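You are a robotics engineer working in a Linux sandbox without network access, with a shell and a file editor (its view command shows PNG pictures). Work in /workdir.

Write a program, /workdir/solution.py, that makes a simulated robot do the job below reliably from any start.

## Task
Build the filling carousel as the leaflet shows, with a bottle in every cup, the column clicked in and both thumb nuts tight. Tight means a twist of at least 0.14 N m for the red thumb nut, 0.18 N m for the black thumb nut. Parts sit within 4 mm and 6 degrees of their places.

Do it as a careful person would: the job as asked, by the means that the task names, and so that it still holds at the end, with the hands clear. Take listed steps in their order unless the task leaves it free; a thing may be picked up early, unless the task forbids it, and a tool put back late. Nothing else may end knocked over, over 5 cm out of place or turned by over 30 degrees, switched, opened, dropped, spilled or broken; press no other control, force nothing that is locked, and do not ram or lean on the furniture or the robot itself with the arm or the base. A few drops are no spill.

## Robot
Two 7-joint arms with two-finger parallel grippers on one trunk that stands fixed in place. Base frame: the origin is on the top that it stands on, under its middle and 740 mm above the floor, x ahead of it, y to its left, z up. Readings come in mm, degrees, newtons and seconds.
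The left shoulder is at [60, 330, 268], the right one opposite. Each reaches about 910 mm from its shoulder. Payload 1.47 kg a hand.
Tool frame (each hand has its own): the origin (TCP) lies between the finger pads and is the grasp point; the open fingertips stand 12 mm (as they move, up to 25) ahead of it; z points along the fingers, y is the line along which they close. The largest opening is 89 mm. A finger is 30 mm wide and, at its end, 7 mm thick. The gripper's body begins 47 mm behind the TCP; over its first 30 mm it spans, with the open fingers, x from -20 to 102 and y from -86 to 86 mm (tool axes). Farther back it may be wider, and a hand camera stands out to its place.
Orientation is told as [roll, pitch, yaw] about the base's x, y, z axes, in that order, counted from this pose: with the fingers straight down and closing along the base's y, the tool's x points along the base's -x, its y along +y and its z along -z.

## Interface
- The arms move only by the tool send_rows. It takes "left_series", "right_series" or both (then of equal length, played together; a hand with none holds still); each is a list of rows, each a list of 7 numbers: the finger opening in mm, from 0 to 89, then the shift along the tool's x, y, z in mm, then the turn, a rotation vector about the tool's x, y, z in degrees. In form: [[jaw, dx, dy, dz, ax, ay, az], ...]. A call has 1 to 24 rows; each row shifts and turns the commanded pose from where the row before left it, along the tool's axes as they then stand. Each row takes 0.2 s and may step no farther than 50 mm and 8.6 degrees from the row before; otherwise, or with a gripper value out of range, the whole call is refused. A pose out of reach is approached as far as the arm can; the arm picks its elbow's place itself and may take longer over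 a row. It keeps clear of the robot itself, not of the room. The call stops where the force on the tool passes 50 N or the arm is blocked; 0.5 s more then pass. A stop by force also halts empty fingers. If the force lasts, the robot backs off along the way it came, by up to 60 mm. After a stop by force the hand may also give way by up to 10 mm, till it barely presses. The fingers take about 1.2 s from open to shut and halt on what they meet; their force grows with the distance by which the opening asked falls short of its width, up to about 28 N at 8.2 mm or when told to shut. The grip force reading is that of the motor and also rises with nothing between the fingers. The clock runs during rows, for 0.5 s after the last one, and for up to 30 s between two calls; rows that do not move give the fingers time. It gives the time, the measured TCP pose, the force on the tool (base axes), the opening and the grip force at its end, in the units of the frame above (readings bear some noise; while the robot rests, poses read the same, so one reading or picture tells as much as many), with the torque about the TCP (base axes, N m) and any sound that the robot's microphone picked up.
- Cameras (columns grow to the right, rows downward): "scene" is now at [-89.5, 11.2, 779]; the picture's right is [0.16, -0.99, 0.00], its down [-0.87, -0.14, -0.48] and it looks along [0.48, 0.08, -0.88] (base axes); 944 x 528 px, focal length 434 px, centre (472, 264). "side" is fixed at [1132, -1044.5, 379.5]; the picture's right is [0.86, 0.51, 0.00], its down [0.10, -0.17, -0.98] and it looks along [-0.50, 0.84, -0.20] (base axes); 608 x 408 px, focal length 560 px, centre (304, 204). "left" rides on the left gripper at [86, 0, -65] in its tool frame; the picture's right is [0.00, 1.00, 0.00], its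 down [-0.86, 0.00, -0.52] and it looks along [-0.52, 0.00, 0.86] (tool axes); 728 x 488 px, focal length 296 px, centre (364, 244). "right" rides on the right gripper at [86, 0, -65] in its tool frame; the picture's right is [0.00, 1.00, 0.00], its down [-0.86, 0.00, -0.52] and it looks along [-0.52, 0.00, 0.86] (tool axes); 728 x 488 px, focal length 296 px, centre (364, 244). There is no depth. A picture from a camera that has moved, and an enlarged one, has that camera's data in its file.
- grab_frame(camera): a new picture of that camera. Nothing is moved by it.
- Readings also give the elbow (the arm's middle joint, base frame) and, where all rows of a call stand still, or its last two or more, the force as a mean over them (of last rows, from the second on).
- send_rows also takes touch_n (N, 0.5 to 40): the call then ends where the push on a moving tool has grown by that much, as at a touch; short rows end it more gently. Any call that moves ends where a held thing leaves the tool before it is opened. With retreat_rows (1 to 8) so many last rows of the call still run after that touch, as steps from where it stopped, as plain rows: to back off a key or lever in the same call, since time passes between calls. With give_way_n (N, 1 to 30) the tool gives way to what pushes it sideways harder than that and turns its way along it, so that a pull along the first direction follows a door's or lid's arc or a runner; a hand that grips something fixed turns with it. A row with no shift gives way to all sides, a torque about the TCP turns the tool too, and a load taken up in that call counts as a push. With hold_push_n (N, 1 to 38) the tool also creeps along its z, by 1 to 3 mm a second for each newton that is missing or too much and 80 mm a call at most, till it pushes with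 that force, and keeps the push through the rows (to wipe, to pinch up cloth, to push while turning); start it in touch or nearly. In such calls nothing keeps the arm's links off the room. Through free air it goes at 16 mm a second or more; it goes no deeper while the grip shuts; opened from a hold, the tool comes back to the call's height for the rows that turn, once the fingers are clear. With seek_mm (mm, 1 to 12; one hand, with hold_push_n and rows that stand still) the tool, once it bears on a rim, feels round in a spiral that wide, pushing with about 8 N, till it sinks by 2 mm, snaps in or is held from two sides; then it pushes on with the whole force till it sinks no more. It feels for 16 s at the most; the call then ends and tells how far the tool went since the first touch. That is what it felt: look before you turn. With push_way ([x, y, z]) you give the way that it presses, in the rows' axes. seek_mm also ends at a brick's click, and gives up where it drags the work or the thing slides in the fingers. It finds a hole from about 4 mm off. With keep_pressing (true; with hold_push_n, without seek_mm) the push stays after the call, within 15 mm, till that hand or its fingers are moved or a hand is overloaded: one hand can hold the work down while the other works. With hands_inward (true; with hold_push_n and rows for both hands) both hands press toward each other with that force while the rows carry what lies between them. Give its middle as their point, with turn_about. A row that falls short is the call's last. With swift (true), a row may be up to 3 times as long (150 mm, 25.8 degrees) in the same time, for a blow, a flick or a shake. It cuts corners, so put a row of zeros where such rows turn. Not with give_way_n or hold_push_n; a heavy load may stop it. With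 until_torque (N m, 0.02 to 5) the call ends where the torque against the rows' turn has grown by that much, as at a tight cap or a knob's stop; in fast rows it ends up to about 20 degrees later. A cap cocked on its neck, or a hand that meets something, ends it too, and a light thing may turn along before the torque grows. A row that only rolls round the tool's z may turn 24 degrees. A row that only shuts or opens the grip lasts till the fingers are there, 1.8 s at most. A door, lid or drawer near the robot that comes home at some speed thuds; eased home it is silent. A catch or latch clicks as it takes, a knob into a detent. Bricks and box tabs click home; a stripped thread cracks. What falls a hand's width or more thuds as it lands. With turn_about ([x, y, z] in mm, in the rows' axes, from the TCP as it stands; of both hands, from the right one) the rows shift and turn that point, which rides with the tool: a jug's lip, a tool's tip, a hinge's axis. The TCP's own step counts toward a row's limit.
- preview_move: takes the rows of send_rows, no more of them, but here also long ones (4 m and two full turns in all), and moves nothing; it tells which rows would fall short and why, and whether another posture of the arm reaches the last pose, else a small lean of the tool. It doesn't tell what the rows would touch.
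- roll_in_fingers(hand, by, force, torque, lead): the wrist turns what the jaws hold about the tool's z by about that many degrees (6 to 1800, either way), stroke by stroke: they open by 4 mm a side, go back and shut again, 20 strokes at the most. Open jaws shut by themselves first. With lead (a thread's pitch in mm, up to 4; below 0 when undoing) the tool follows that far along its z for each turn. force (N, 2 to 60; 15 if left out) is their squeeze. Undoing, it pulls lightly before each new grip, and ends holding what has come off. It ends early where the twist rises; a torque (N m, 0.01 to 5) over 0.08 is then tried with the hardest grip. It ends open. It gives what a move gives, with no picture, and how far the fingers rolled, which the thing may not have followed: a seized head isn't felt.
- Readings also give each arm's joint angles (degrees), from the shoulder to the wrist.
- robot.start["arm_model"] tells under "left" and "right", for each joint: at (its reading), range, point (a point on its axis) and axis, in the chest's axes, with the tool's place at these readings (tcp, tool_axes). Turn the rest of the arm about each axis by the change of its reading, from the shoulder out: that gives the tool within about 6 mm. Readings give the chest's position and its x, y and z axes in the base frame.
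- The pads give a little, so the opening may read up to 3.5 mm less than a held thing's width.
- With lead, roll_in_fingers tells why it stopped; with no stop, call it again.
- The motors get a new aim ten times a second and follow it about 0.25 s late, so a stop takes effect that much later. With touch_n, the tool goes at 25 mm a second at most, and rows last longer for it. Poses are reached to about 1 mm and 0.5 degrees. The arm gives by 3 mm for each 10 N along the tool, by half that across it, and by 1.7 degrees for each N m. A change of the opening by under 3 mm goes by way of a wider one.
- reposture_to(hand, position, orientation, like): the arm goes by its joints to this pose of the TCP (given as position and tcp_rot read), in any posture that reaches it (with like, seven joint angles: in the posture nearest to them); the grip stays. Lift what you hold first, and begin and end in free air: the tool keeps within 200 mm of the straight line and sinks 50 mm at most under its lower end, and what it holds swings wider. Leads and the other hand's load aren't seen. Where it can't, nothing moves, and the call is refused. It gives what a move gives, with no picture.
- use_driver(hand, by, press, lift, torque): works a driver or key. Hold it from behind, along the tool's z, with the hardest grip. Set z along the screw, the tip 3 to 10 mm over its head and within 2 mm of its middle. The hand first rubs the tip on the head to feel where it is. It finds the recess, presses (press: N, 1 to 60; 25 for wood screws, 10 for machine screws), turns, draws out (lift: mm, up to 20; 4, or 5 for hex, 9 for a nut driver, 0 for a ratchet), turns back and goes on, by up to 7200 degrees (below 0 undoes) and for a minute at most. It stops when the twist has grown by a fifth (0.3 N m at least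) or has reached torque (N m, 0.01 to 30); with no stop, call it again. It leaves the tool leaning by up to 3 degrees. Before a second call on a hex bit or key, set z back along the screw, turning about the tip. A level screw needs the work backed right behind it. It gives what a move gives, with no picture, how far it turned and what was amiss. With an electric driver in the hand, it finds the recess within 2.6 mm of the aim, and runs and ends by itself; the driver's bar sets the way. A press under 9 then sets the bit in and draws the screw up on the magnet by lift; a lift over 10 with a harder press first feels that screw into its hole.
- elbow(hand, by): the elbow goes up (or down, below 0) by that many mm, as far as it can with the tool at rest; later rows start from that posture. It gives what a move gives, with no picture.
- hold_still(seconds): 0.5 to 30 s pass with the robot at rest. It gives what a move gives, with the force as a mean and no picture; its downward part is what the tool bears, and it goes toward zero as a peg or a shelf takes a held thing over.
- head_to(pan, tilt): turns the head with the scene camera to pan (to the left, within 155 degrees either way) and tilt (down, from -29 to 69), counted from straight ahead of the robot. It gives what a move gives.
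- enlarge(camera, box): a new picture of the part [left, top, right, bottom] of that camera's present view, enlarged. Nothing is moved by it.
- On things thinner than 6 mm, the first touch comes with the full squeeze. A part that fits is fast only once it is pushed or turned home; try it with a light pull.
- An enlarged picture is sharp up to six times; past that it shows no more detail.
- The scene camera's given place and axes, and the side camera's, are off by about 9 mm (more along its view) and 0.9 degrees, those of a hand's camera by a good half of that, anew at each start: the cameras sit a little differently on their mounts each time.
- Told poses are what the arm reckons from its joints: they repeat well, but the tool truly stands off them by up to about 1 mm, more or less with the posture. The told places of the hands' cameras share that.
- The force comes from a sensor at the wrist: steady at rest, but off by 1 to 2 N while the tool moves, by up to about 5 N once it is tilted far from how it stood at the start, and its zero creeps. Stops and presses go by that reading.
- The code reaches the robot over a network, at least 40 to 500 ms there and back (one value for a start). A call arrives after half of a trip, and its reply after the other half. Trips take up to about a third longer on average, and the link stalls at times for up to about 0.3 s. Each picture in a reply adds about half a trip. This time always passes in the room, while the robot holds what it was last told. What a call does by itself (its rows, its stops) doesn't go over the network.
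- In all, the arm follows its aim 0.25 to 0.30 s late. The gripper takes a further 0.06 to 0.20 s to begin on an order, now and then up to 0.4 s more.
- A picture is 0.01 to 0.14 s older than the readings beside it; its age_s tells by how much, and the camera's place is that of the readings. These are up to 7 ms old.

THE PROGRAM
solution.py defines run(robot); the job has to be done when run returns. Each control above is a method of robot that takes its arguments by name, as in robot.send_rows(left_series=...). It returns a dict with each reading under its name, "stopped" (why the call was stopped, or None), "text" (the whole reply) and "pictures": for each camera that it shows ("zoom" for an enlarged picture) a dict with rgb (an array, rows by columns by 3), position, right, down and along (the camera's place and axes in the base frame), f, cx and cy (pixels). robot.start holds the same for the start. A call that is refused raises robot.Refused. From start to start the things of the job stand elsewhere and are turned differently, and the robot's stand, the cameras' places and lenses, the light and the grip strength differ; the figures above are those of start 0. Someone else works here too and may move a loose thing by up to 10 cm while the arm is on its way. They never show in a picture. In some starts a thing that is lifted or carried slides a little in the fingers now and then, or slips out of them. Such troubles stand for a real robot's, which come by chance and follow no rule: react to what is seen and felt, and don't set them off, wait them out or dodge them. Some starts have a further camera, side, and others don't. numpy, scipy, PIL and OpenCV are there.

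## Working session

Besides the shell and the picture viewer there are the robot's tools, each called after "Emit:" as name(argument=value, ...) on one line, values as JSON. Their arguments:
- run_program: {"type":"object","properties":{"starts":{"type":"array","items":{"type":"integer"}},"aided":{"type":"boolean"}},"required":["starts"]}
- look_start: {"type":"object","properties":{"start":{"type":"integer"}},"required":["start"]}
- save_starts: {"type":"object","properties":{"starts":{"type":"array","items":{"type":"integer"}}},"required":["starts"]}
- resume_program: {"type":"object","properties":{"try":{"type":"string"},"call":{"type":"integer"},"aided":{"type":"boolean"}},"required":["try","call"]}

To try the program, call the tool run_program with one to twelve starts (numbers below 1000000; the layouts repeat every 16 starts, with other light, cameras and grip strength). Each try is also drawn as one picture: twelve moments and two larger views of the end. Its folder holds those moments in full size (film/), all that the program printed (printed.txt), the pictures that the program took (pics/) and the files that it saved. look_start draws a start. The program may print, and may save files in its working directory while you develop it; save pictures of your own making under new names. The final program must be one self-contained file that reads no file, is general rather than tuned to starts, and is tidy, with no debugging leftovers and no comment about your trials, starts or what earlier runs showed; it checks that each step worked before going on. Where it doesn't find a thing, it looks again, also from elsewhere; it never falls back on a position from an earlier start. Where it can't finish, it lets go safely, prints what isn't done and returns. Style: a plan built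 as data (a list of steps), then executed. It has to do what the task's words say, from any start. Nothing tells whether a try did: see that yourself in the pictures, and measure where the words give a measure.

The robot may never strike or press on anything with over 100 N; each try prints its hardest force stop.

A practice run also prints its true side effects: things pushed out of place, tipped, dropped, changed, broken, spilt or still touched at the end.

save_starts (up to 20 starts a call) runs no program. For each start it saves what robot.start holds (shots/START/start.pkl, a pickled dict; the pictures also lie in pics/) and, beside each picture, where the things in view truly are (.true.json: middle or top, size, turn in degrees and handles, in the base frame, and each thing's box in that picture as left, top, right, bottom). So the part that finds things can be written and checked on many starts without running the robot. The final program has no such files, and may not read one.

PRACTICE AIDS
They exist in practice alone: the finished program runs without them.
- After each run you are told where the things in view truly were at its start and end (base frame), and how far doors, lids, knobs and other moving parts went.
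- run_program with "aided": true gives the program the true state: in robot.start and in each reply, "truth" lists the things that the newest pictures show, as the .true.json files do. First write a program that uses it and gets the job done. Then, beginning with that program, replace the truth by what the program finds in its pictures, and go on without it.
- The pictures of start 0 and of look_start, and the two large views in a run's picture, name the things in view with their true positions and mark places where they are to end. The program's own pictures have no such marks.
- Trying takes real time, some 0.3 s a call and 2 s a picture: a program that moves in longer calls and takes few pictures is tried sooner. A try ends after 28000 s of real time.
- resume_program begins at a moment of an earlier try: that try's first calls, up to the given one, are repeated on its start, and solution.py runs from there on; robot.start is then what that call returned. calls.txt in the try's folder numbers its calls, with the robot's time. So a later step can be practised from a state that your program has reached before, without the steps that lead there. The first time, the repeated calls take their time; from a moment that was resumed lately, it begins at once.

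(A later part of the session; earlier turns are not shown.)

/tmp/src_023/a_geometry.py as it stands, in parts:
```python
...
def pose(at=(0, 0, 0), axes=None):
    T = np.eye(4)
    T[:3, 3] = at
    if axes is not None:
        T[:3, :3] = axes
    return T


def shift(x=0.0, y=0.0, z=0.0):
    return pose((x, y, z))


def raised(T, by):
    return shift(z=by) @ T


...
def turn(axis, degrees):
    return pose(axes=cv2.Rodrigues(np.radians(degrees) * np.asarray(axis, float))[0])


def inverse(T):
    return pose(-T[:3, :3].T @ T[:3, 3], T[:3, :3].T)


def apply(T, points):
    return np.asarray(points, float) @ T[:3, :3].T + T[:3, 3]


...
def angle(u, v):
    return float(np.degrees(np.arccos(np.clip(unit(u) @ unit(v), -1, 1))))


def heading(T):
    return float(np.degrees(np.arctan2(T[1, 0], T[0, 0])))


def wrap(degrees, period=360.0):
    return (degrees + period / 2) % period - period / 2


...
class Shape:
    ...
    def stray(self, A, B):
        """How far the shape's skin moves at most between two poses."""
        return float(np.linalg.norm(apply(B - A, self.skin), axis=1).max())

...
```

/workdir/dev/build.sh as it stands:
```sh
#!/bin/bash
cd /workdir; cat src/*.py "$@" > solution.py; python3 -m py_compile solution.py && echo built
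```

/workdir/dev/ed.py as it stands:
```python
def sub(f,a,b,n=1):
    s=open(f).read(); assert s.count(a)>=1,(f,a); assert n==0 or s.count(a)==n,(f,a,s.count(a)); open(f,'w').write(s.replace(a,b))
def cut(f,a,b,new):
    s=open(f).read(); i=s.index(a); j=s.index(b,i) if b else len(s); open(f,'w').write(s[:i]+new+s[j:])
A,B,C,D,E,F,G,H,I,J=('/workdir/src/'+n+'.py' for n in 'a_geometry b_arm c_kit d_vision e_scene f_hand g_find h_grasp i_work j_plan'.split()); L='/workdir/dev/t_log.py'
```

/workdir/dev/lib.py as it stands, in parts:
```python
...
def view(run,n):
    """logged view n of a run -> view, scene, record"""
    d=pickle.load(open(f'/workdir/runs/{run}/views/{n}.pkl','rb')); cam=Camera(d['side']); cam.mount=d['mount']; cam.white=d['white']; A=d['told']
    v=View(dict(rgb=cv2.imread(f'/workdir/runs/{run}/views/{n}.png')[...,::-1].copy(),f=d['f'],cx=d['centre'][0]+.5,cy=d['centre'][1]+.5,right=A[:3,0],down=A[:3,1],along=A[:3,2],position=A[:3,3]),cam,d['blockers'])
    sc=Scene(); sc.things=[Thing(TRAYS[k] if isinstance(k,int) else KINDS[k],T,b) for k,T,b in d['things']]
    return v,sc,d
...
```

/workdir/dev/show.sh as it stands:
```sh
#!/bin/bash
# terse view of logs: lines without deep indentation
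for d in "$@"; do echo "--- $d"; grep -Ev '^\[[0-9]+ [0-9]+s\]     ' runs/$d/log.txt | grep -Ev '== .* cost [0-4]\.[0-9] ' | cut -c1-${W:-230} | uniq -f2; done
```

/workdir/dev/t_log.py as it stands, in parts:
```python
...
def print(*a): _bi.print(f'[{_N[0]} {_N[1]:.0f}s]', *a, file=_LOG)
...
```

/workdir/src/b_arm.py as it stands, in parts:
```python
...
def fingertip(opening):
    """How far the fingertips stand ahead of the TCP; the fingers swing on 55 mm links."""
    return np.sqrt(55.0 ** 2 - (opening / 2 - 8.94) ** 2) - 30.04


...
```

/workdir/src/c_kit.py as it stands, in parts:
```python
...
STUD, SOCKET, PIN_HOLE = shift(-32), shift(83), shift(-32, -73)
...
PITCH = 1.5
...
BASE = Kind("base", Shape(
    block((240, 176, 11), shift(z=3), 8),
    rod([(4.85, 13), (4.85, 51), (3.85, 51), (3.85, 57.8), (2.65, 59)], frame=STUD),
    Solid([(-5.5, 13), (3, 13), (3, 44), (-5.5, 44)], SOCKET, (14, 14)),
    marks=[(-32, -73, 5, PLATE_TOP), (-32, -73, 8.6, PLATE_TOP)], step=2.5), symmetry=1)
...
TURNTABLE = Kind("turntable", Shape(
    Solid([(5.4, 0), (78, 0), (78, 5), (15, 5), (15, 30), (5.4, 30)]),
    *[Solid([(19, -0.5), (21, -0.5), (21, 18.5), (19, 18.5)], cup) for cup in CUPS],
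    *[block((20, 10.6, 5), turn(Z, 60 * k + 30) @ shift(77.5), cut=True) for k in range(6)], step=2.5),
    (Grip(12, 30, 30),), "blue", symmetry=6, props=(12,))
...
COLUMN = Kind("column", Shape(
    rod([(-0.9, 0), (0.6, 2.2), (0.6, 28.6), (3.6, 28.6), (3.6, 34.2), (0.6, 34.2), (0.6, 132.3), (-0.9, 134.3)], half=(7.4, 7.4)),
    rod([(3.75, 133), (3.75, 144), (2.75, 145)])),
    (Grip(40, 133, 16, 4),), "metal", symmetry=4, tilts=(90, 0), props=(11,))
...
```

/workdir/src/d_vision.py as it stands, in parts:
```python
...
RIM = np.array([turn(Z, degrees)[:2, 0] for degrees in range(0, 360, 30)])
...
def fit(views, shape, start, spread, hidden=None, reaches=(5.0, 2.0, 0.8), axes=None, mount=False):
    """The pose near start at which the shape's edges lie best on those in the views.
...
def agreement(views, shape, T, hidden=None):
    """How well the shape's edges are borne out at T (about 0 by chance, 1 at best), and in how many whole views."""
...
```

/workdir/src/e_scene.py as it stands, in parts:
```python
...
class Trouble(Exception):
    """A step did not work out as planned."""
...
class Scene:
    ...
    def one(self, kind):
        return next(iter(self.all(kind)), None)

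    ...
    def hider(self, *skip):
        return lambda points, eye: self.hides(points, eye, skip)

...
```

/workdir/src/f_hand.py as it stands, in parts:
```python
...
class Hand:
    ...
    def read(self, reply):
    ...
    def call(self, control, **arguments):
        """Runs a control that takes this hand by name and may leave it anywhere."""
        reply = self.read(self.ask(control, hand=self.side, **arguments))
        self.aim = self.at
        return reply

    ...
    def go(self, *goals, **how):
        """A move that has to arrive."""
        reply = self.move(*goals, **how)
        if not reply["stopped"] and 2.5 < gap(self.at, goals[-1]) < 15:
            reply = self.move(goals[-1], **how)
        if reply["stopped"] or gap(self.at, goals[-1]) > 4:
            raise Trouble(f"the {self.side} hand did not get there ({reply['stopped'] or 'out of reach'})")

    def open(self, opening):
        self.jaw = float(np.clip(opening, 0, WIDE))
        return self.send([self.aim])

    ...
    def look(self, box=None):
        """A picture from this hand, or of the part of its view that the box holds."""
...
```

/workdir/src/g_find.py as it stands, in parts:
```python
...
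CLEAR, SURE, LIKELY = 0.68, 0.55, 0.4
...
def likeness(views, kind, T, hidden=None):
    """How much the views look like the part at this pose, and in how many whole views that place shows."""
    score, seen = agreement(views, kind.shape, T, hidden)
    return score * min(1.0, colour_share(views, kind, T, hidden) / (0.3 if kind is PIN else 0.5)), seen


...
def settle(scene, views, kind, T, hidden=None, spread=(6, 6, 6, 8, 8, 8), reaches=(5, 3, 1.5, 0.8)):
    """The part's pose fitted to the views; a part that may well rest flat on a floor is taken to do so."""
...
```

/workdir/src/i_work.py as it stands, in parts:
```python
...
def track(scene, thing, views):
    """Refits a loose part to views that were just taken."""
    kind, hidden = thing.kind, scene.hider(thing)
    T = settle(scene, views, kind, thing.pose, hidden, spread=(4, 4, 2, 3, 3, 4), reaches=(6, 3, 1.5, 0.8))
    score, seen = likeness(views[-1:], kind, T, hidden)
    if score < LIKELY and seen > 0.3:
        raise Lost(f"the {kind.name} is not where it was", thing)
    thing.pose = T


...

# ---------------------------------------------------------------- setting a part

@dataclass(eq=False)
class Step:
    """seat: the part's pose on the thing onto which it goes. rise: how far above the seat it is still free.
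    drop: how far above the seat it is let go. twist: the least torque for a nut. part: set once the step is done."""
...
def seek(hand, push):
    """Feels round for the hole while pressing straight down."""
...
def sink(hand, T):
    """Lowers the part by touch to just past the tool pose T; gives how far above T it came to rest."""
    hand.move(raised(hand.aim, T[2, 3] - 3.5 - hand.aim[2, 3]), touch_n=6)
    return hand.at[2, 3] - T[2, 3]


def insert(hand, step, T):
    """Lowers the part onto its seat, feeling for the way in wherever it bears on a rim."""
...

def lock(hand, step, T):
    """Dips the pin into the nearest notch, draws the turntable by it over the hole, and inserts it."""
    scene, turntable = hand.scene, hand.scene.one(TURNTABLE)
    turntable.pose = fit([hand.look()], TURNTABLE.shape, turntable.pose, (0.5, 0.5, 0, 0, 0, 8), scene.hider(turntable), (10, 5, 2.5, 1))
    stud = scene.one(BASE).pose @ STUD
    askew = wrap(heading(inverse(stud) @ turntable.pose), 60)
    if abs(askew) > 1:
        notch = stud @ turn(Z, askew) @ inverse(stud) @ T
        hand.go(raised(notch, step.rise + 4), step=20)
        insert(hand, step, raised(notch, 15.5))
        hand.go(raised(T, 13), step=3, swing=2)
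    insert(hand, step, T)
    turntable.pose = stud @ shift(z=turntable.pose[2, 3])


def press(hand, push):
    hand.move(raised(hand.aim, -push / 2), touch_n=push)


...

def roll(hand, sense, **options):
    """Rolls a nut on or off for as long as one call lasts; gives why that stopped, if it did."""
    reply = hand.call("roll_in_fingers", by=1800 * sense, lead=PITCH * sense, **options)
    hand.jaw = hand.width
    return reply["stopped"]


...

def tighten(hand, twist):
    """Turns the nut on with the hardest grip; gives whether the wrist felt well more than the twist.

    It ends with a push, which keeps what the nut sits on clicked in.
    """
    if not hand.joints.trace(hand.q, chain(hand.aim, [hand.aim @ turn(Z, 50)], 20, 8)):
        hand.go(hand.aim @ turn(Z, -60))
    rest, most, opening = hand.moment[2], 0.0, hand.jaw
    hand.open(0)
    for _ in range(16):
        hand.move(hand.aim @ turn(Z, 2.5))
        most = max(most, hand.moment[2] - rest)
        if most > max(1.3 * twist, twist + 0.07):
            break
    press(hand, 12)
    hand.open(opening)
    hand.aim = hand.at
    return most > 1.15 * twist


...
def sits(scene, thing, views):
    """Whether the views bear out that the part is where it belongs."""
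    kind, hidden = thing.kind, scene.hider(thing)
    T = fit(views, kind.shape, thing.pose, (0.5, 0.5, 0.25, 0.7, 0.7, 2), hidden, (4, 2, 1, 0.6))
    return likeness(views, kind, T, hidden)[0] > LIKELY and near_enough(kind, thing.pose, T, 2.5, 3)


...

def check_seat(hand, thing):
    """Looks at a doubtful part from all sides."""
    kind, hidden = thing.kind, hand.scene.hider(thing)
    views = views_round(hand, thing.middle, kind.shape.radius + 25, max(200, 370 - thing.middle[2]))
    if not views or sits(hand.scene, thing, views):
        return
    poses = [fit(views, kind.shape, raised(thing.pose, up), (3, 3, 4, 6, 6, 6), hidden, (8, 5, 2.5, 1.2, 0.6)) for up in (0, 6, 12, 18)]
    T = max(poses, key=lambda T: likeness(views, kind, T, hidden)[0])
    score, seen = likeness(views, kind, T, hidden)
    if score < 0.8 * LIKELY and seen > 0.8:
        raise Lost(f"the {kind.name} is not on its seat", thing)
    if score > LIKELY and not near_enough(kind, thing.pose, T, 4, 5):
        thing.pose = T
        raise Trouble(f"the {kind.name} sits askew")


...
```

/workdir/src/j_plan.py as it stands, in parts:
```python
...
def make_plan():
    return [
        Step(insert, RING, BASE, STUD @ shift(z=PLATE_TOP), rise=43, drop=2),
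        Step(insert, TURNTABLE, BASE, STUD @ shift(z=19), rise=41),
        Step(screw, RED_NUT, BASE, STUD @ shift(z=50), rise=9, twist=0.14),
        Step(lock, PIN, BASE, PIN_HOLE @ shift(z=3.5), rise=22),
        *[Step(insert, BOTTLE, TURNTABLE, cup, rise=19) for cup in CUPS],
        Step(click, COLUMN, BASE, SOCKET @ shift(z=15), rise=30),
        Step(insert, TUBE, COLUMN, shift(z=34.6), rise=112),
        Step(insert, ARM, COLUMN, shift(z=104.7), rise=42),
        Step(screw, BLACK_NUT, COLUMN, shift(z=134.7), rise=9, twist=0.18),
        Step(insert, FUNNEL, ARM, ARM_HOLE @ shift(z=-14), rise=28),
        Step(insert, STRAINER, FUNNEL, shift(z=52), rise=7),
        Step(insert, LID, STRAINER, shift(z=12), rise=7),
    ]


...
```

Emit:
run_program(starts=[16,31], aided=true)

```text
start 16: the program ran to its end; ended at 1085 s after 602 calls; force stops 0; side effects: none; picture: runs/026_start16/film.png
truly, at the start (base frame, mm): carousel base middle [433.0, 65.0, 30.0], turned 91.0 degrees; thrust ring middle [370.0, -327.0, 16.0], turned 90.0 degrees; turntable middle [500.0, -277.0, 27.0], turned 90.0 degrees; index pin middle [600.0, -5.0, 22.0], turned -101.0 degrees; ruled bottle middle [217.0, 322.0, 40.0], turned 30.0 degrees; ruled bottle middle [566.0, 155.0, 40.0], turned -87.0 degrees; ruled bottle middle [391.0, 226.0, 44.0], turned -135.0 degrees; ruled bottle middle [448.0, 476.0, 40.0], turned 46.0 degrees; ruled bottle middle [547.0, 498.0, 40.0], turned 58.0 degrees; ruled bottle middle [199.0, 501.0, 40.0], turned 78.0 degrees; spacer tube middle [478.0, -157.0, 39.0], turned 4.0 degrees; funnel arm middle [552.0, 359.0, 27.0], turned -4.0 degrees; collar funnel middle [567.0, 273.0, 33.0], turned -107.0 degrees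; strainer middle [450.0, 359.0, 13.0], turned -109.0 degrees; dust lid middle [352.0, 488.0, 13.0], turned 67.0 degrees; square column middle [300.0, -247.0, 22.0], turned -70.0 degrees
truly, at the end (base frame, mm): carousel base middle [433.0, 64.0, 30.0], turned 91.0 degrees; thrust ring middle [433.0, 32.0, 17.0], turned 93.0 degrees; turntable middle [433.0, 32.0, 34.0], turned 150.0 degrees; index pin middle [506.0, 33.0, 26.0], turned -141.0 degrees; ruled bottle middle [479.0, 6.0, 63.0], turned 30.0 degrees; ruled bottle middle [433.0, 84.0, 63.0], turned -92.0 degrees; ruled bottle middle [433.0, -20.0, 63.0], turned -137.0 degrees; ruled bottle middle [388.0, 6.0, 63.0], turned 67.0 degrees; ruled bottle middle [388.0, 59.0, 63.0], turned 29.0 degrees; ruled bottle middle [479.0, 58.0, 63.0], turned 104.0 degrees; spacer tube middle [432.0, 147.0, 85.0], turned 2.0 degrees; funnel arm middle [433.0, 116.0, 135.0], turned 91.0 degrees; collar funnel middle [434.0, 84.0, 135.0], turned -111.0 degrees; strainer middle [433.0, 85.0, 167.0], turned -115.0 degrees; dust lid middle [433.0, 86.0, 183.0], turned 68.0 degrees; square column middle [432.0, 147.0, 87.0], turned -179.0 degrees
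calls 602 sim 1085 cpu 123 real 1268 MB 680

start 31: the program ran to its end; ended at 513 s after 245 calls; force stops 0; side effects: none; picture: runs/026_start31/film.png
truly, at the start (base frame, mm): carousel base middle [388.0, 53.0, 30.0], turned 89.0 degrees; thrust ring middle [370.0, -327.0, 16.0], turned 90.0 degrees; turntable middle [533.0, -290.0, 27.0], turned 30.0 degrees; index pin middle [506.0, -29.0, 22.0], turned -180.0 degrees; ruled bottle middle [500.0, 226.0, 44.0], turned 11.0 degrees; ruled bottle middle [426.0, 504.0, 40.0], turned -8.0 degrees; ruled bottle middle [501.0, 339.0, 44.0], turned -22.0 degrees; ruled bottle middle [398.0, 336.0, 44.0], turned 122.0 degrees; ruled bottle middle [210.0, 510.0, 40.0], turned -54.0 degrees; ruled bottle middle [419.0, 228.0, 44.0], turned -60.0 degrees; spacer tube middle [111.0, -217.0, 35.0], turned -82.0 degrees; funnel arm middle [553.0, -12.0, 15.0], turned 82.0 degrees; collar funnel middle [536.0, 142.0, 29.0], turned 109.0 degrees; strainer middle [616.0, 260.0, 9.0], turned -178.0 degrees; dust lid middle [437.0, 405.0, 17.0], turned 90.0 degrees; square column middle [300.0, -247.0, 22.0], turned -73.0 degrees
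truly, at the end (base frame, mm): carousel base middle [388.0, 53.0, 30.0], turned 89.0 degrees; thrust ring middle [388.0, 22.0, 17.0], turned -2.0 degrees; turntable middle [387.0, 22.0, 34.0], turned 59.0 degrees; index pin middle [509.0, -85.0, 22.0], turned -53.0 degrees; ruled bottle middle [500.0, 226.0, 44.0], turned 11.0 degrees; ruled bottle middle [426.0, 504.0, 40.0], turned -8.0 degrees; ruled bottle middle [501.0, 339.0, 44.0], turned -22.0 degrees; ruled bottle middle [398.0, 336.0, 44.0], turned 122.0 degrees; ruled bottle middle [210.0, 510.0, 40.0], turned -54.0 degrees; ruled bottle middle [419.0, 228.0, 44.0], turned -60.0 degrees; spacer tube middle [111.0, -217.0, 35.0], turned -82.0 degrees; funnel arm middle [553.0, -12.0, 15.0], turned 82.0 degrees; collar funnel middle [536.0, 142.0, 29.0], turned 109.0 degrees; strainer middle [616.0, 260.0, 9.0], turned -178.0 degrees; dust lid middle [437.0, 405.0, 17.0], turned 90.0 degrees; square column middle [300.0, -246.0, 22.0], turned -59.0 degrees
calls 245 sim 513 cpu 46 real 533 MB 673
```

```bash
cd /workdir; W=200 dev/show.sh 026_start16 | head -50;  W=220 dev/show.sh 026_start31 | head -60
```

```text
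--- 026_start16
[55 67s] survey 26cpu [] [array([ 0.1, -3.1,  3.7, -0.1,  0.7,  0.3]), array([-0.4, -0.9,  2.9, -0. , -0. , -0.2])]
[96 143s]  SLID turntable [ 0.5 -0.2  4.2 -0.1  0.8 -2.6] w 29.4 err [-0.2 -0.1  1.2] g [-0. -0.  1.] 0.82 0.77
[96 143s] turntable: the turntable has slid in the fingers
[108 165s] == red thumb nut [ 127. -211.    8.] t0 right None 0cpu
[111 173s] == red thumb nut [ 127. -211.    8.] t0 left None 0cpu
[117 182s]   SHORT preview_move right hand would fall short: row 1 (row 1: the arm would meet the robot's body; short by 48.0 mm and 7.0 degrees; no clear posture reaches the last pose from here; it d
[118 182s]   SHORT preview_move right hand would fall short: row 1 (row 1: the arm would meet the robot's body; short by 37.0 mm and 6.0 degrees; no clear posture reaches the last pose from here; it d
[120 182s]   SHORT preview_move right hand would fall short: row 1 (row 1: the arm would meet the robot's body; short by 64.0 mm and 9.0 degrees; no clear posture reaches the last pose from here; it d
[121 182s]   SHORT preview_move right hand would fall short: row 1 (row 1: the arm would meet the robot's body; short by 60.0 mm and 9.0 degrees; no clear posture reaches the last pose from here; it d
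[122 182s]   SHORT preview_move right hand would fall short: row 1 (row 1: the arm would meet the robot's body; short by 48.0 mm and 8.0 degrees; no clear posture reaches the last pose from here; it d
[123 182s]   SHORT preview_move right hand would fall short: row 1 (row 1: the arm would meet the robot's body; short by 18.0 mm and 3.0 degrees; no clear posture reaches the last pose from here; it d
[124 182s] == red thumb nut [ 127. -211.    8.] t0 right cost 12.0 w27.3 slant 37 tip [-7.4  3.1 11.5] 12cpu
[145 210s] put down [ 412. -288.   12.] 0
[166 377s]    roll r torqu=0.17 | fingers rolled: 110.0 / strokes: 3 / stopped: the twist at the wrist rose to the torque asked for | F [0.2 0.3 0.4] w 41.9 at [433.3  32.6  76.3]
[170 382s]    tighten True [0.29, 0.01]
[316 550s] == bottle [196. 501.  40.] t0 left cost 6.1 w19.2 slant 30 tip [-2.8  2.9 70. ] 43cpu
[343 611s] == column [ 298. -247.   22.] t90 right cost 9.5 w16 slant 45 tip [ 4.  -0.  62.5] 0cpu
[348 620s] column: the column lies otherwise than it seemed
[350 622s] == column [ 300. -248.   15.] t90 right cost 13.6 w16 slant 30 tip [  0.   -0.  117.5] 1cpu
[354 630s] column: the column lies otherwise than it seemed
[356 632s] == column [ 301. -247.   22.] t90 right cost 10.2 w16 slant 30 tip [  4.   -0.  117.5] 1cpu
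[369 647s]  SLID column [-2.2  0.9 -0.2 -0.4 -0.2 -0.3] w 16.1 err [-1.5  0.4  1.6] g [-0.9 -0.   0.5] 0.84 0.70
[375 661s]    send r hold_=10 | the right: [2.3, -0.7, -30.1] / heard: snap / row 6 (right hand): it sank and bears again, or is held from two sides | F [0.8 0.2 1. ] w 16.1 at [432.9 130.3 143.3]
[379 664s]  DOUBT column [ 3.1 -0.5 -0.1  0.5 -0.5  2. ] 0.75 0.90 err [ 2.2 -0.5 -0.5]
[389 679s]  DOUBT column [ 2.4 -0.3  0.  -0.1 -0.1 -5.7] 0.63 3.66 err [ 2.2 -0.5 -0.5]
[389 679s] column: the column sits askew
[403 700s]    send l touch=12 | heard: pop | F [-0.9  0.3 -0.8] w 16.1 at [432.2 148.4 154.2]
[411 709s]    send l touch=6 | heard: snap / row 1 (left hand): TOUCH | F [-0.4  1.2 -2.3] w 16.1 at [431.2 147.7 146.2]
[464 774s] == black thumb nut [ 534. -109.    8.] t0 right None 0cpu
[464 774s] == black thumb nut [ 534. -109.    8.] t0 left None 0cpu
[482 802s] put down [ 437. -192.   12.] 0
[504 969s]    roll r torqu=0.22 | fingers rolled: 150.0 / strokes: 3 / stopped: the twist at the wrist rose to the torque asked for | F [0.4 0.7 0.5] w 42.8 at [432.  146.7 178.2]
[517 982s]    tighten True [0.21, 0.18, 0.16, 0.12, 0.1, 0.12, 0.19, 0.23, 0.25, 0.17]
[602 1085s] The carousel is built.
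[602 1085s] END [602, 1085.3]
--- 026_start31
[56 80s] survey 25cpu [] [array([-0.1, -0. , -1. , -0.5, -0. , -0. ]), array([-4.3,  1.7, -0.5, -0. , -0.3,  0. ])]
[120 191s]  SLID red thumb nut [-0.8  0.5 -3.3  0.   1.3 -0.1] w 27.5  g [ 0. -0.  1.] 0.74 0.62
[128 364s]    roll r torqu=0.17 | fingers rolled: 302.0 / strokes: 5 / stopped: the twist at the wrist rose to the torque asked for | F [ 0.3 -0.4 -0.4] w 41.6 at [386.9  21.2  74.2]
[132 368s]    tighten True [0.25, -0.01]
[153 392s] index pin: the right hand did not get there (out of reach)
[156 396s]  SLID index pin [ 0.2 -0.1 -1.7 -0.  -9.1  0. ] w 15.9 err [-1.1 -1.3 -1.3] g [-0. -0.  1.] 0.58 0.62
[156 396s] index pin: the index pin has slid in the fingers
[164 404s] index pin: the right hand did not get there (out of reach)
[172 415s] put down [ 434. -180.   26.] 0
[191 440s] index pin: the right hand did not get there (out of reach)
[202 451s]  SLID index pin [ 2.3 -0.1 -1.1  0.2  9.3 -0. ] w 15.9 err [ 0.1 -1.  -0.6] g [0. 0. 1.] 0.65 0.83
[202 451s] index pin: the index pin has slid in the fingers
[210 463s] put down [ 437. -180.   26.] 0
[210 463s] == index pin [ 437. -180.   26.] t0 right cost 10.8 w16 slant 0 tip [-10.5  -5.8  24. ] 9cpu
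[228 491s] index pin: the right hand did not get there (out of reach)
[236 499s] Giving up: the index pin could not be built in
[239 504s]  SLID index pin [ 1.9  0.3 -1.5 -0.   7.8  0. ] w 15.9 err [ 1.2 -1.1 -1.2] g [ 0. -0.  1.] 0.68 0.82
[244 510s] put down [508. -84.  22.] 0
[245 513s] Not done: index pin, bottle, bottle, bottle, bottle, bottle, bottle, column, spacer tube, funnel arm, black thumb nut, funnel, strainer, lid
[245 513s] END [245, 512.9]
```

```bash
cd /workdir; sed -n '/^\[132 /,/^\[192 /p' runs/026_start31/log.txt | cut -c1-250; echo; sed -n '/^\[343 /,/^\[418 /p' runs/026_start16/log.txt | cut -c1-250
```

```text
[132 368s]    tighten True [0.25, -0.01]
[135 371s]      sits red thumb nut [ 0.4  0.1 -0.1  0.7 -0.6  0.1] 0.79 1.00 
[135 371s] == index pin [507. -28.  22.] t0 right cost 3.4 w16 slant 0 tip [ 9.1  7.8 24. ] 2cpu
[138 376s]      track [-0.4 -0.  -0.2 -0.   0.  -0.6] 0.77 1.00
[141 378s]      track [ 0.1  0.   0.  -0.  -0.  -0.4] 0.70 1.00
[143 382s]      send r touch=7 |  | F [ 0.1 -0.2 -0.1] w 35.6 at [513.9 -18.3  48.8]
[145 384s]      send r touch=12 |  | F [ 0.2 -0.3 -0.3] w 15.9 at [514.1 -18.5  56.4]
[148 388s]      hold index pin [-0.4 -0.3 -0.5  0.1 -0.4  0.1] w 15.9 err [-0.9 -0.5 -0.7] g [-0.  0.  1.] 0.60 0.68
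[149 388s]      base [0.2 0.  0. ] onto [0.2 0.  0.  0.  0.  0. ]
[153 392s] index pin: the right hand did not get there (out of reach)
[156 396s]  SLID index pin [ 0.2 -0.1 -1.7 -0.  -9.1  0. ] w 15.9 err [-1.1 -1.3 -1.3] g [-0. -0.  1.] 0.58 0.62
[156 396s] index pin: the index pin has slid in the fingers
[159 401s]      hold index pin [ 0.1 -0.3  0.1 -0.  -0.   0.1] w 15.9 err [-1.3 -0.4 -2.2] g [-0.2  0.   1. ] 0.63 0.59
[160 401s]      base [-0.   0.1  0. ] onto [-0.   0.1  0.   0.  -0.   0. ]
[164 404s] index pin: the right hand did not get there (out of reach)
[167 410s]      hold index pin [-0.2 -0.2 -0.2  0.2 -0.2  0. ] w 15.9 err [-1.3 -1.  -0.8] g [-0.2 -0.   1. ] 0.67 0.62
[169 413s]      send r touch=3 | row 1 (right hand): TOUCH | F [ 0.4 -0.1  0.6] w 15.9 at [ 444.4 -181.    53.5]
[172 415s]      track [-2.5 -0.2 -1.2  0.1 -0.2 -0.2] 0.79 1.00
[172 415s] put down [ 434. -180.   26.] 0
[172 415s] == index pin [ 434. -180.   26.] t0 right cost 3.9 w16 slant 0 tip [-9.7 -7.  24. ] 2cpu
[175 420s]      track [ 0.3 -0.3 -0.   0.   0.  -0.5] 0.80 1.00
[178 421s]      track [-0.1  0.1  0.   0.  -0.   0.1] 0.83 1.00
[180 425s]      send r touch=7 |  | F [ 0.3  0.  -0.1] w 35.6 at [ 421.9 -180.    52.3]
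[182 427s]      send r touch=12 |  | F [ 0.4 -0.1 -0.1] w 15.9 at [ 422.8 -179.6   61.5]
[186 436s]      hold index pin [-0.4  0.4 -0.4 -0.1  0.1  0.1] w 15.9 err [ 0.2 -0.5 -0.4] g [ 0. -0.  1.] 0.78 0.85
[187 436s]      base [-0.2 -0.   0. ] onto [-0.2 -0.   0.  -0.  -0.   0. ]
[191 440s] index pin: the right hand did not get there (out of reach)
[194 444s]      hold index pin [-0.1  0.2 -0.3 -0.2  0.2  0. ] w 15.9 err [-0.7 -0.8  0.8] g [-0. -0.  1.] 0.57 0.80
[195 444s]      base [-0.1 -0.  -0. ] onto [-0.1 -0.   0.  -0.  -0.  -0. ]
[199 447s] index pin: the right hand did not get there (out of reach)
[202 451s]  SLID index pin [ 2.3 -0.1 -1.1  0.2  9.3 -0. ] w 15.9 err [ 0.1 -1.  -0.6] g [0. 0. 1.] 0.65 0.83
[202 451s] index pin: the index pin has slid in the fingers
[205 458s]      hold index pin [-0.6 -0.1 -0.6  0.1  0.2 -0. ] w 15.9 err [ 1.2 -0.5  0. ] g [0.2 0.  1. ] 0.73 0.84
[207 461s]      send r touch=3 | row 1 (right hand): TOUCH | F [ 0.1 -0.9  0.8] w 15.9 at [ 444.5 -180.2   53.1]
[210 463s]      track [ 1.   0.3 -0.7  0.1  0.2  0.2] 0.79 1.00
[210 463s] put down [ 437. -180.   26.] 0
[210 463s] == index pin [ 437. -180.   26.] t0 right cost 10.8 w16 slant 0 tip [-10.5  -5.8  24. ] 9cpu
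[213 475s]      track [-0.2  0.  -0.   0.  -0.  -0.2] 0.80 1.00
[216 477s]      track [ 0.1 -0.1  0.   0.   0.  -0.6] 0.81 1.00
[218 480s]      send r touch=7 |  | F [ 0.6 -0.2  0.2] w 35.6 at [ 448.4 -181.5   53.1]
[220 483s]      send r touch=12 |  | F [ 0.4 -0.4 -0.2] w 15.7 at [ 448.3 -181.6   60.4]
[223 487s]      hold index pin [-0.1  0.4 -0.2 -0.1 -0.1  0.1] w 15.7 err [ 0.7 -1.  -0.2] g [-0. -0.  1.] 0.76 0.83
[224 487s]      base [ 0. -0.  0.] onto [ 0. -0.  0. -0. -0.  0.]
[228 491s] index pin: the right hand did not get there (out of reach)
[231 495s]      hold index pin [-0.4 -0.1 -0.5  0.   0.3 -0. ] w 15.7 err [-1.6 -0.6 -0.1] g [-0.  0.  1.] 0.56 0.81
[232 495s]      base [-0. -0.  0.] onto [-0. -0.  0. -0. -0.  0.]
[236 499s] index pin: the right hand did not get there (out of reach)
[236 499s] Giving up: the index pin could not be built in
[239 504s]  SLID index pin [ 1.9  0.3 -1.5 -0.   7.8  0. ] w 15.9 err [ 1.2 -1.1 -1.2] g [ 0. -0.  1.] 0.68 0.82
[241 508s]      send r touch=3 | row 1 (right hand): TOUCH | F [ 0.5 -0.4  0.6] w 15.9 at [518.2 -84.6  49.4]
[244 510s]      track [-0.2 -0.3 -1.  -0.1 -0.   0.8] 0.77 1.00
[244 510s] put down [508. -84.  22.] 0
[245 513s] Not done: index pin, bottle, bottle, bottle, bottle, bottle, bottle, column, spacer tube, funnel arm, black thumb nut, funnel, strainer, lid
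[245 513s] END [245, 512.9]

[343 611s] == column [ 298. -247.   22.] t90 right cost 9.5 w16 slant 45 tip [ 4.  -0.  62.5] 0cpu
[348 620s]      track [ 2.7 -1.6 -7.3  0.  -0.  -0.3] 0.66 1.00
[348 620s] column: the column lies otherwise than it seemed
[350 622s] == column [ 300. -248.   15.] t90 right cost 13.6 w16 slant 30 tip [  0.   -0.  117.5] 1cpu
[354 630s]      track [0.9 1.8 6.9 0.  0.  0.1] 0.75 1.00
[354 630s] column: the column lies otherwise than it seemed
[356 632s] == column [ 301. -247.   22.] t90 right cost 10.2 w16 slant 30 tip [  4.   -0.  117.5] 1cpu
[359 635s]      track [ 0.1  0.   0.  -0.  -0.   0. ] 0.77 1.00
[362 636s]      track [-0.  -0.3 -0.   0.   0.  -0. ] 0.79 1.00
[364 639s]      send r touch=7 |  | F [0.3 0.8 0.8] w 35.6 at [ 300.4 -190.3   38.8]
[366 641s]      send r touch=12 |  | F [ 0.4  1.  -0.5] w 16.1 at [ 300.1 -189.8   47.1]
[369 647s]  SLID column [-2.2  0.9 -0.2 -0.4 -0.2 -0.3] w 16.1 err [-1.5  0.4  1.6] g [-0.9 -0.   0.5] 0.84 0.70
[370 647s]      base [ 0.  0. -0.] onto [ 0.  0.  0.  0.  0. -0.]
[374 651s]      send r touch=6 | row 1 (right hand): TOUCH | F [0.4 0.2 1.1] w 16.1 at [430.1 131.  173.6]
[374 651s]      sink 26.9
[375 661s]    send r hold_=10 | the right: [2.3, -0.7, -30.1] / heard: snap / row 6 (right hand): it sank and bears again, or is held from two sides | F [0.8 0.2 1. ] w 16.1 at [432.9 130.3 143.3]
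[376 661s]      send r touch=6 |  | F [0.4 0.4 0.9] w 16.1 at [432.9 130.3 143.3]
[376 661s]      sink -3.4
[379 664s]  DOUBT column [ 3.1 -0.5 -0.1  0.5 -0.5  2. ] 0.75 0.90 err [ 2.2 -0.5 -0.5]
[389 679s]  DOUBT column [ 2.4 -0.3  0.  -0.1 -0.1 -5.7] 0.63 3.66 err [ 2.2 -0.5 -0.5]
[389 679s] column: the column sits askew
[393 688s] == column [432. 147.  87.] t0 left cost 1.1 w16 slant 0 tip [  0.   -0.  107.5] 0cpu
[396 692s]      track [-0.3  0.9 -0.9  0.1  0.1  4.5] 0.76 0.89
[399 694s]      track [ 0.2  0.3 -0.   0.   0.   1.7] 0.70 0.85
[401 698s]      send l touch=7 |  | F [-0.4  0.5  0.1] w 36.0 at [432.6 148.1 146.2]
[403 700s]    send l touch=12 | heard: pop | F [-0.9  0.3 -0.8] w 16.1 at [432.2 148.4 154.2]
[406 704s]      hold column [-0.5 -0.6 -0.2 -0.1 -0.3 -0. ] w 16.1 err [ 1.5 -1.7  0.9] g [-0. -0.  1.] 0.64 0.79
[407 704s]      base [0.5 0.1 0. ] onto [ 0.5  0.1  0.  -0.   0.   0. ]
[411 709s]    send l touch=6 | heard: snap / row 1 (left hand): TOUCH | F [-0.4  1.2 -2.3] w 16.1 at [431.2 147.7 146.2]
[411 709s]      sink -1.0
[414 711s]      sits column [-0.1  0.4  0.1 -0.2  0.8  0.4] 0.68 0.90 err [ 0.5 -1.5 -0.5]
[415 714s] == spacer tube [ 478. -156.   38.] t0 right cost 4.0 w24 slant 0 tip [ 0.  12.  47.5] 0cpu
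[418 718s]      track [ 0.4 -1.   0.5  0.   0.   0. ] 0.93 1.00
```

```bash
cd /workdir; cat > /tmp/e.py <<'EOF'
exec(open('/workdir/dev/ed.py').read())
cut(I,"    T = settle(scene, views, kind, thing.pose, hidden, spread=(4, 4, 2, 3, 3, 4)","    score, seen = likeness(views[-1:]",'''    starts = [thing.pose, *(shift(*offset) @ thing.pose for offset in 3 * RIM[::3] if len(views) == 1)]
    poses = [settle(scene, views, kind, T, hidden, spread=(4, 4, 2, 3, 3, 4), reaches=(6, 3, 1.5, 0.8)) for T in starts]
    T = max(poses, key=lambda T: likeness(views, kind, T, hidden)[0] - 0.005 * kind.shape.stray(thing.pose, T))
''')
cut(I,"def lock(","def press(",'''def lock(hand, step, T):
    """Dips the pin into the nearest notch, draws the turntable by it over the hole, and inserts it."""
    scene, turntable, shape = hand.scene, hand.scene.one(TURNTABLE), TURNTABLE.shape
    views, hidden, stud = [hand.look()], scene.hider(turntable), scene.one(BASE).pose @ STUD
    poses = [fit(views, shape, turntable.pose @ turn(Z, yaw), (0.5, 0.5, 0, 0, 0, 8), hidden, (8, 5, 2.5, 1)) for yaw in range(-30, 30, 10)]
    turntable.pose = max(poses, key=lambda T: agreement(views, shape, T, hidden)[0])
    askew = wrap(heading(inverse(stud) @ turntable.pose), 60)
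    if abs(askew) > 1:
        arc = [stud @ turn(Z, yaw) @ inverse(stud) @ T for yaw in np.linspace(askew, 0, int(abs(askew) / 6) + 2)]
        hand.go(raised(arc[0], step.rise + 4), step=20)
        insert(hand, step, raised(arc[0], 15.5))
        hand.go(*(raised(U, 13) for U in arc[1:]), step=3, swing=2)
    insert(hand, step, T)
    turntable.pose = stud @ shift(z=turntable.pose[2, 3])


''')
sub(J,"PIN_HOLE @ shift(z=3.5), rise=22","PIN_HOLE @ shift(z=3.5), rise=40")
cut(I,"def roll(","def tighten(",'''def roll(hand, turns, **options):
    """Rolls a nut on, or off for turns below 0; gives why that stopped early, if it did."""
    reply = hand.call("roll_in_fingers", by=360 * turns, lead=PITCH if turns > 0 else -PITCH, **options)
    hand.jaw = hand.width
    return reply["stopped"]


def screw(hand, step, T):
    """Runs the nut down its thread and pulls it tight; takes it off again where that fails."""
    if sink(hand, T) > step.rise + 1.5:
        seek(hand, 8)
    if hand.at[2, 3] - T[2, 3] > step.rise + 1.5:
        raise Trouble(f"the {step.kind.name} does not find its thread")
    thing, hand.load = hand.load, None
    thing.pose = T @ hand.hold
    roll(hand, 2, torque=1.2 * step.twist)
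    lift = thing.pose[2, 3] + TIP_ROOM + fingertip(hand.grip.width) - T[2, 3]
    hand.go(raised(hand.aim, lift))
    T, hand.hold = raised(T, lift), shift(z=lift) @ hand.hold
    for _ in range(6):
        stopped, above = roll(hand, 5, torque=1.2 * step.twist), hand.at[2, 3] - T[2, 3]
        if stopped and above > 3:
            break
        if above < -1.5:
            hand.go(raised(hand.aim, -above))
        if stopped and tighten(hand, step.twist):
            return
    for _ in range(4):
        roll(hand, -5, force=28)
        if hand.width < hand.grip.width + 2:
            hand.load, hand.jaw = thing, 0.0
            break
    raise Trouble(f"the {step.kind.name} does not come tight")


''')
sub(I,"# ---------------------------------------------------------------- setting a part\n","# ---------------------------------------------------------------- setting a part\n\nTIP_ROOM = 4.0  # between the fingertips and what a nut is screwed onto\n\n")
cut(I,"    return likeness(views, kind, T, hidden)[0] > LIKELY and near_enough","def check_seat(",'''    return likeness(views, kind, T, hidden)[0] > LIKELY and near_enough(kind, thing.pose, T, 2.5, 1.5, 3)


def near_enough(kind, A, B, aside, above, tilt):
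    off = apply(B - A, kind.shape.middle)
    return np.linalg.norm(off[:2]) < aside and abs(off[2]) < above and angle(A[:3, 2], B[:3, 2]) < tilt


''')
sub(I,"near_enough(kind, thing.pose, T, 4, 5)","near_enough(kind, thing.pose, T, 6, 3.5, 5)")
EOF
python3 /tmp/e.py; dev/build.sh dev/t_log.py; cat > /tmp/t9.py <<'EOF'
exec(open('/workdir/dev/lib.py').read())
for n in (348,354):
    v,sc,d=view('026_start16',n); t=sc.one(COLUMN); p=t.pose; t0=time.time(); track(sc,t,[v]); print(apply(p,COLUMN.shape.middle),t.middle,likeness([v],COLUMN,t.pose,sc.hider(t)),time.time()-t0)
for n in (149,160,187):
    v,sc,d=view('026_start31',n); tt=sc.one(TURNTABLE); shape=TURNTABLE.shape; hidden=sc.hider(tt); stud=sc.one(BASE).pose@STUD
    poses = [fit([v], shape, tt.pose @ turn(Z, yaw), (0.5, 0.5, 0, 0, 0, 8), hidden, (8, 5, 2.5, 1)) for yaw in range(-30, 30, 10)]
    print([(round(wrap(heading(inverse(stud)@T),60),1),round(float(agreement([v],shape,T,hidden)[0]),2)) for T in poses])
EOF
OMP_NUM_THREADS=1 python3 /tmp/t9.py; grep -h "roll r\|roll l" runs/02[2-6]*/log.txt | cut -c1-200
```

```text
built
[ 297.63 -246.88   22.36] [ 300.32 -248.34   17.31] (np.float64(0.6937233257860146), 1.0) 0.24553608894348145
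[ 300.34 -248.44   15.02] [ 301.22 -246.65   21.92] (np.float64(0.7483512146795565), 1.0) 0.22361016273498535
[(-26.0, 0.73), (-26.0, 0.73), (-12.9, 0.41), (3.4, 0.29), (5.8, 0.31), (-26.1, 0.73)]
[(-27.1, 0.73), (-27.1, 0.73), (-24.4, 0.64), (6.9, 0.38), (17.3, 0.46), (24.3, 0.47)]
[(-26.2, 0.8), (-26.2, 0.8), (-12.7, 0.22), (-3.1, 0.09), (19.6, 0.23), (25.6, 0.31)]
[343 526s]      roll r torqu=0.17 | fingers rolled: 940.0 / strokes: 6 | F [-0.2  0.2 -0.2] w 42.0 at [449.5 -30.9  84. ]
[344 590s]      roll r torqu=0.17 | fingers rolled: 900.0 / strokes: 6 | F [-0.4  0.2 -0.2] w 42.0 at [449.6 -30.9  81.5]
[345 626s]    roll r torqu=0.17 | fingers rolled: 338.0 / strokes: 4 / stopped: the twist at the wrist rose to the torque asked for | F [-0.3  0.4 -0.4] w 42.0 at [449.5 -30.7  79.9]
[128 244s]      roll r torqu=0.17 | fingers rolled: 1190.0 / strokes: 7 | F [0.  0.1 0.1] w 41.7 at [414.8   5.6  80.7]
[129 306s]      roll r torqu=0.17 | fingers rolled: 900.0 / strokes: 6 | F [-0.4 -0.3  0.1] w 41.7 at [414.7   5.3  77.3]
[130 329s]    roll r torqu=0.17 | fingers rolled: 41.0 / strokes: 2 / stopped: the twist at the wrist rose to the torque asked for | F [-0.1 -0.3  0.1] w 41.7 at [414.8   5.8  77.1]
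[400 702s]      roll l torqu=0.22 | fingers rolled: 1000.0 / strokes: 7 | F [ 0.6 -0.3  0. ] w 42.0 at [414.8 120.4 183. ]
[401 765s]      roll l torqu=0.22 | fingers rolled: 890.0 / strokes: 6 | F [ 0.3 -0.1 -0.2] w 42.0 at [414.4 120.3 179.9]
[402 801s]    roll l torqu=0.22 | fingers rolled: 289.0 / strokes: 4 / stopped: the twist at the wrist rose to the torque asked for | F [ 0.5 -0.2  0.1] w 42.0 at [414.4 120.9 178.5]
[146 282s]      roll r torqu=0.17 | fingers rolled: 890.0 / strokes: 6 | F [ 0.3  0.  -0.1] w 42.1 at [387.5  21.   81.3]
[147 344s]      roll r torqu=0.17 | fingers rolled: 910.0 / strokes: 6 | F [ 0.3 -0.1 -0.2] w 42.1 at [387.5  21.6  78.9]
[148 381s]    roll r torqu=0.17 | fingers rolled: 309.0 / strokes: 4 / stopped: the twist at the wrist rose to the torque asked for | F [ 0.1 -0.1 -0.1] w 42.4 at [387.9  21.3  77.7]
[164 292s]      roll r torqu=0.17 | fingers rolled: 1140.0 / strokes: 7 | F [0.  0.2 0.3] w 41.5 at [433.9  32.5  80.4]
[165 353s]      roll r torqu=0.17 | fingers rolled: 900.0 / strokes: 6 | F [0.1 0.3 0.4] w 41.5 at [433.5  32.9  76.7]
[166 377s]    roll r torqu=0.17 | fingers rolled: 110.0 / strokes: 3 / stopped: the twist at the wrist rose to the torque asked for | F [0.2 0.3 0.4] w 41.9 at [433.3  32.6  76.3]
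[502 882s]      roll r torqu=0.22 | fingers rolled: 1100.0 / strokes: 7 | F [0.4 0.8 0.6] w 41.9 at [431.8 146.8 182.5]
[503 943s]      roll r torqu=0.22 | fingers rolled: 900.0 / strokes: 6 | F [0.3 0.6 0.8] w 41.9 at [431.6 146.6 178.6]
[504 969s]    roll r torqu=0.22 | fingers rolled: 150.0 / strokes: 3 / stopped: the twist at the wrist rose to the torque asked for | F [0.4 0.7 0.5] w 42.8 at [432.  146.7 178.2]
[126 263s]      roll r torqu=0.17 | fingers rolled: 1180.0 / strokes: 7 | F [-0.1 -0.1 -0.2] w 41.6 at [387.2  21.7  76.6]
[127 324s]      roll r torqu=0.17 | fingers rolled: 609.0 / strokes: 6 | F [ 0.4  0.  -0.2] w 41.6 at [387.1  21.9  73.8]
[128 364s]    roll r torqu=0.17 | fingers rolled: 302.0 / strokes: 5 / stopped: the twist at the wrist rose to the torque asked for | F [ 0.3 -0.4 -0.4] w 41.6 at [386.9  21.2  74.2]
```

```bash
cd /workdir && ls && wc -l src/*.py && cat dev/build.sh && ls dev && ls tries 2>/dev/null | tail -30
```

```text
__pycache__
data
dev
pics
runs
shots
solution.py
src
start0
v
   278 src/a_geometry.py
   158 src/b_arm.py
   156 src/c_kit.py
   293 src/d_vision.py
    99 src/e_scene.py
   278 src/f_hand.py
   349 src/g_find.py
   219 src/h_grasp.py
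   469 src/i_work.py
    39 src/j_plan.py
  2338 total
#!/bin/bash
cd /workdir; cat src/*.py "$@" > solution.py; python3 -m py_compile solution.py && echo built
ba.py
build.sh
dbg1.py
dry.py
e1.py
e2.py
ed.py
g1.py
g2.py
g3.py
g4.py
g5.py
k1.py
k2.py
lib.py
m1.py
m2.py
m3.py
m4.py
m5.py
meas.py
mini.py
mock.py
mont.py
show.sh
stub.py
t_drop.py
t_fine.py
t_log.py
t_null.py
t_prev.py
t_show.py
t_survey.py
t_x.py
topview.py
v1.py
v10.py
v11.py
v12.py
v2.py
v3.py
v4.py
v5.py
v6.py
v7.py
v8.py
v9.py
```

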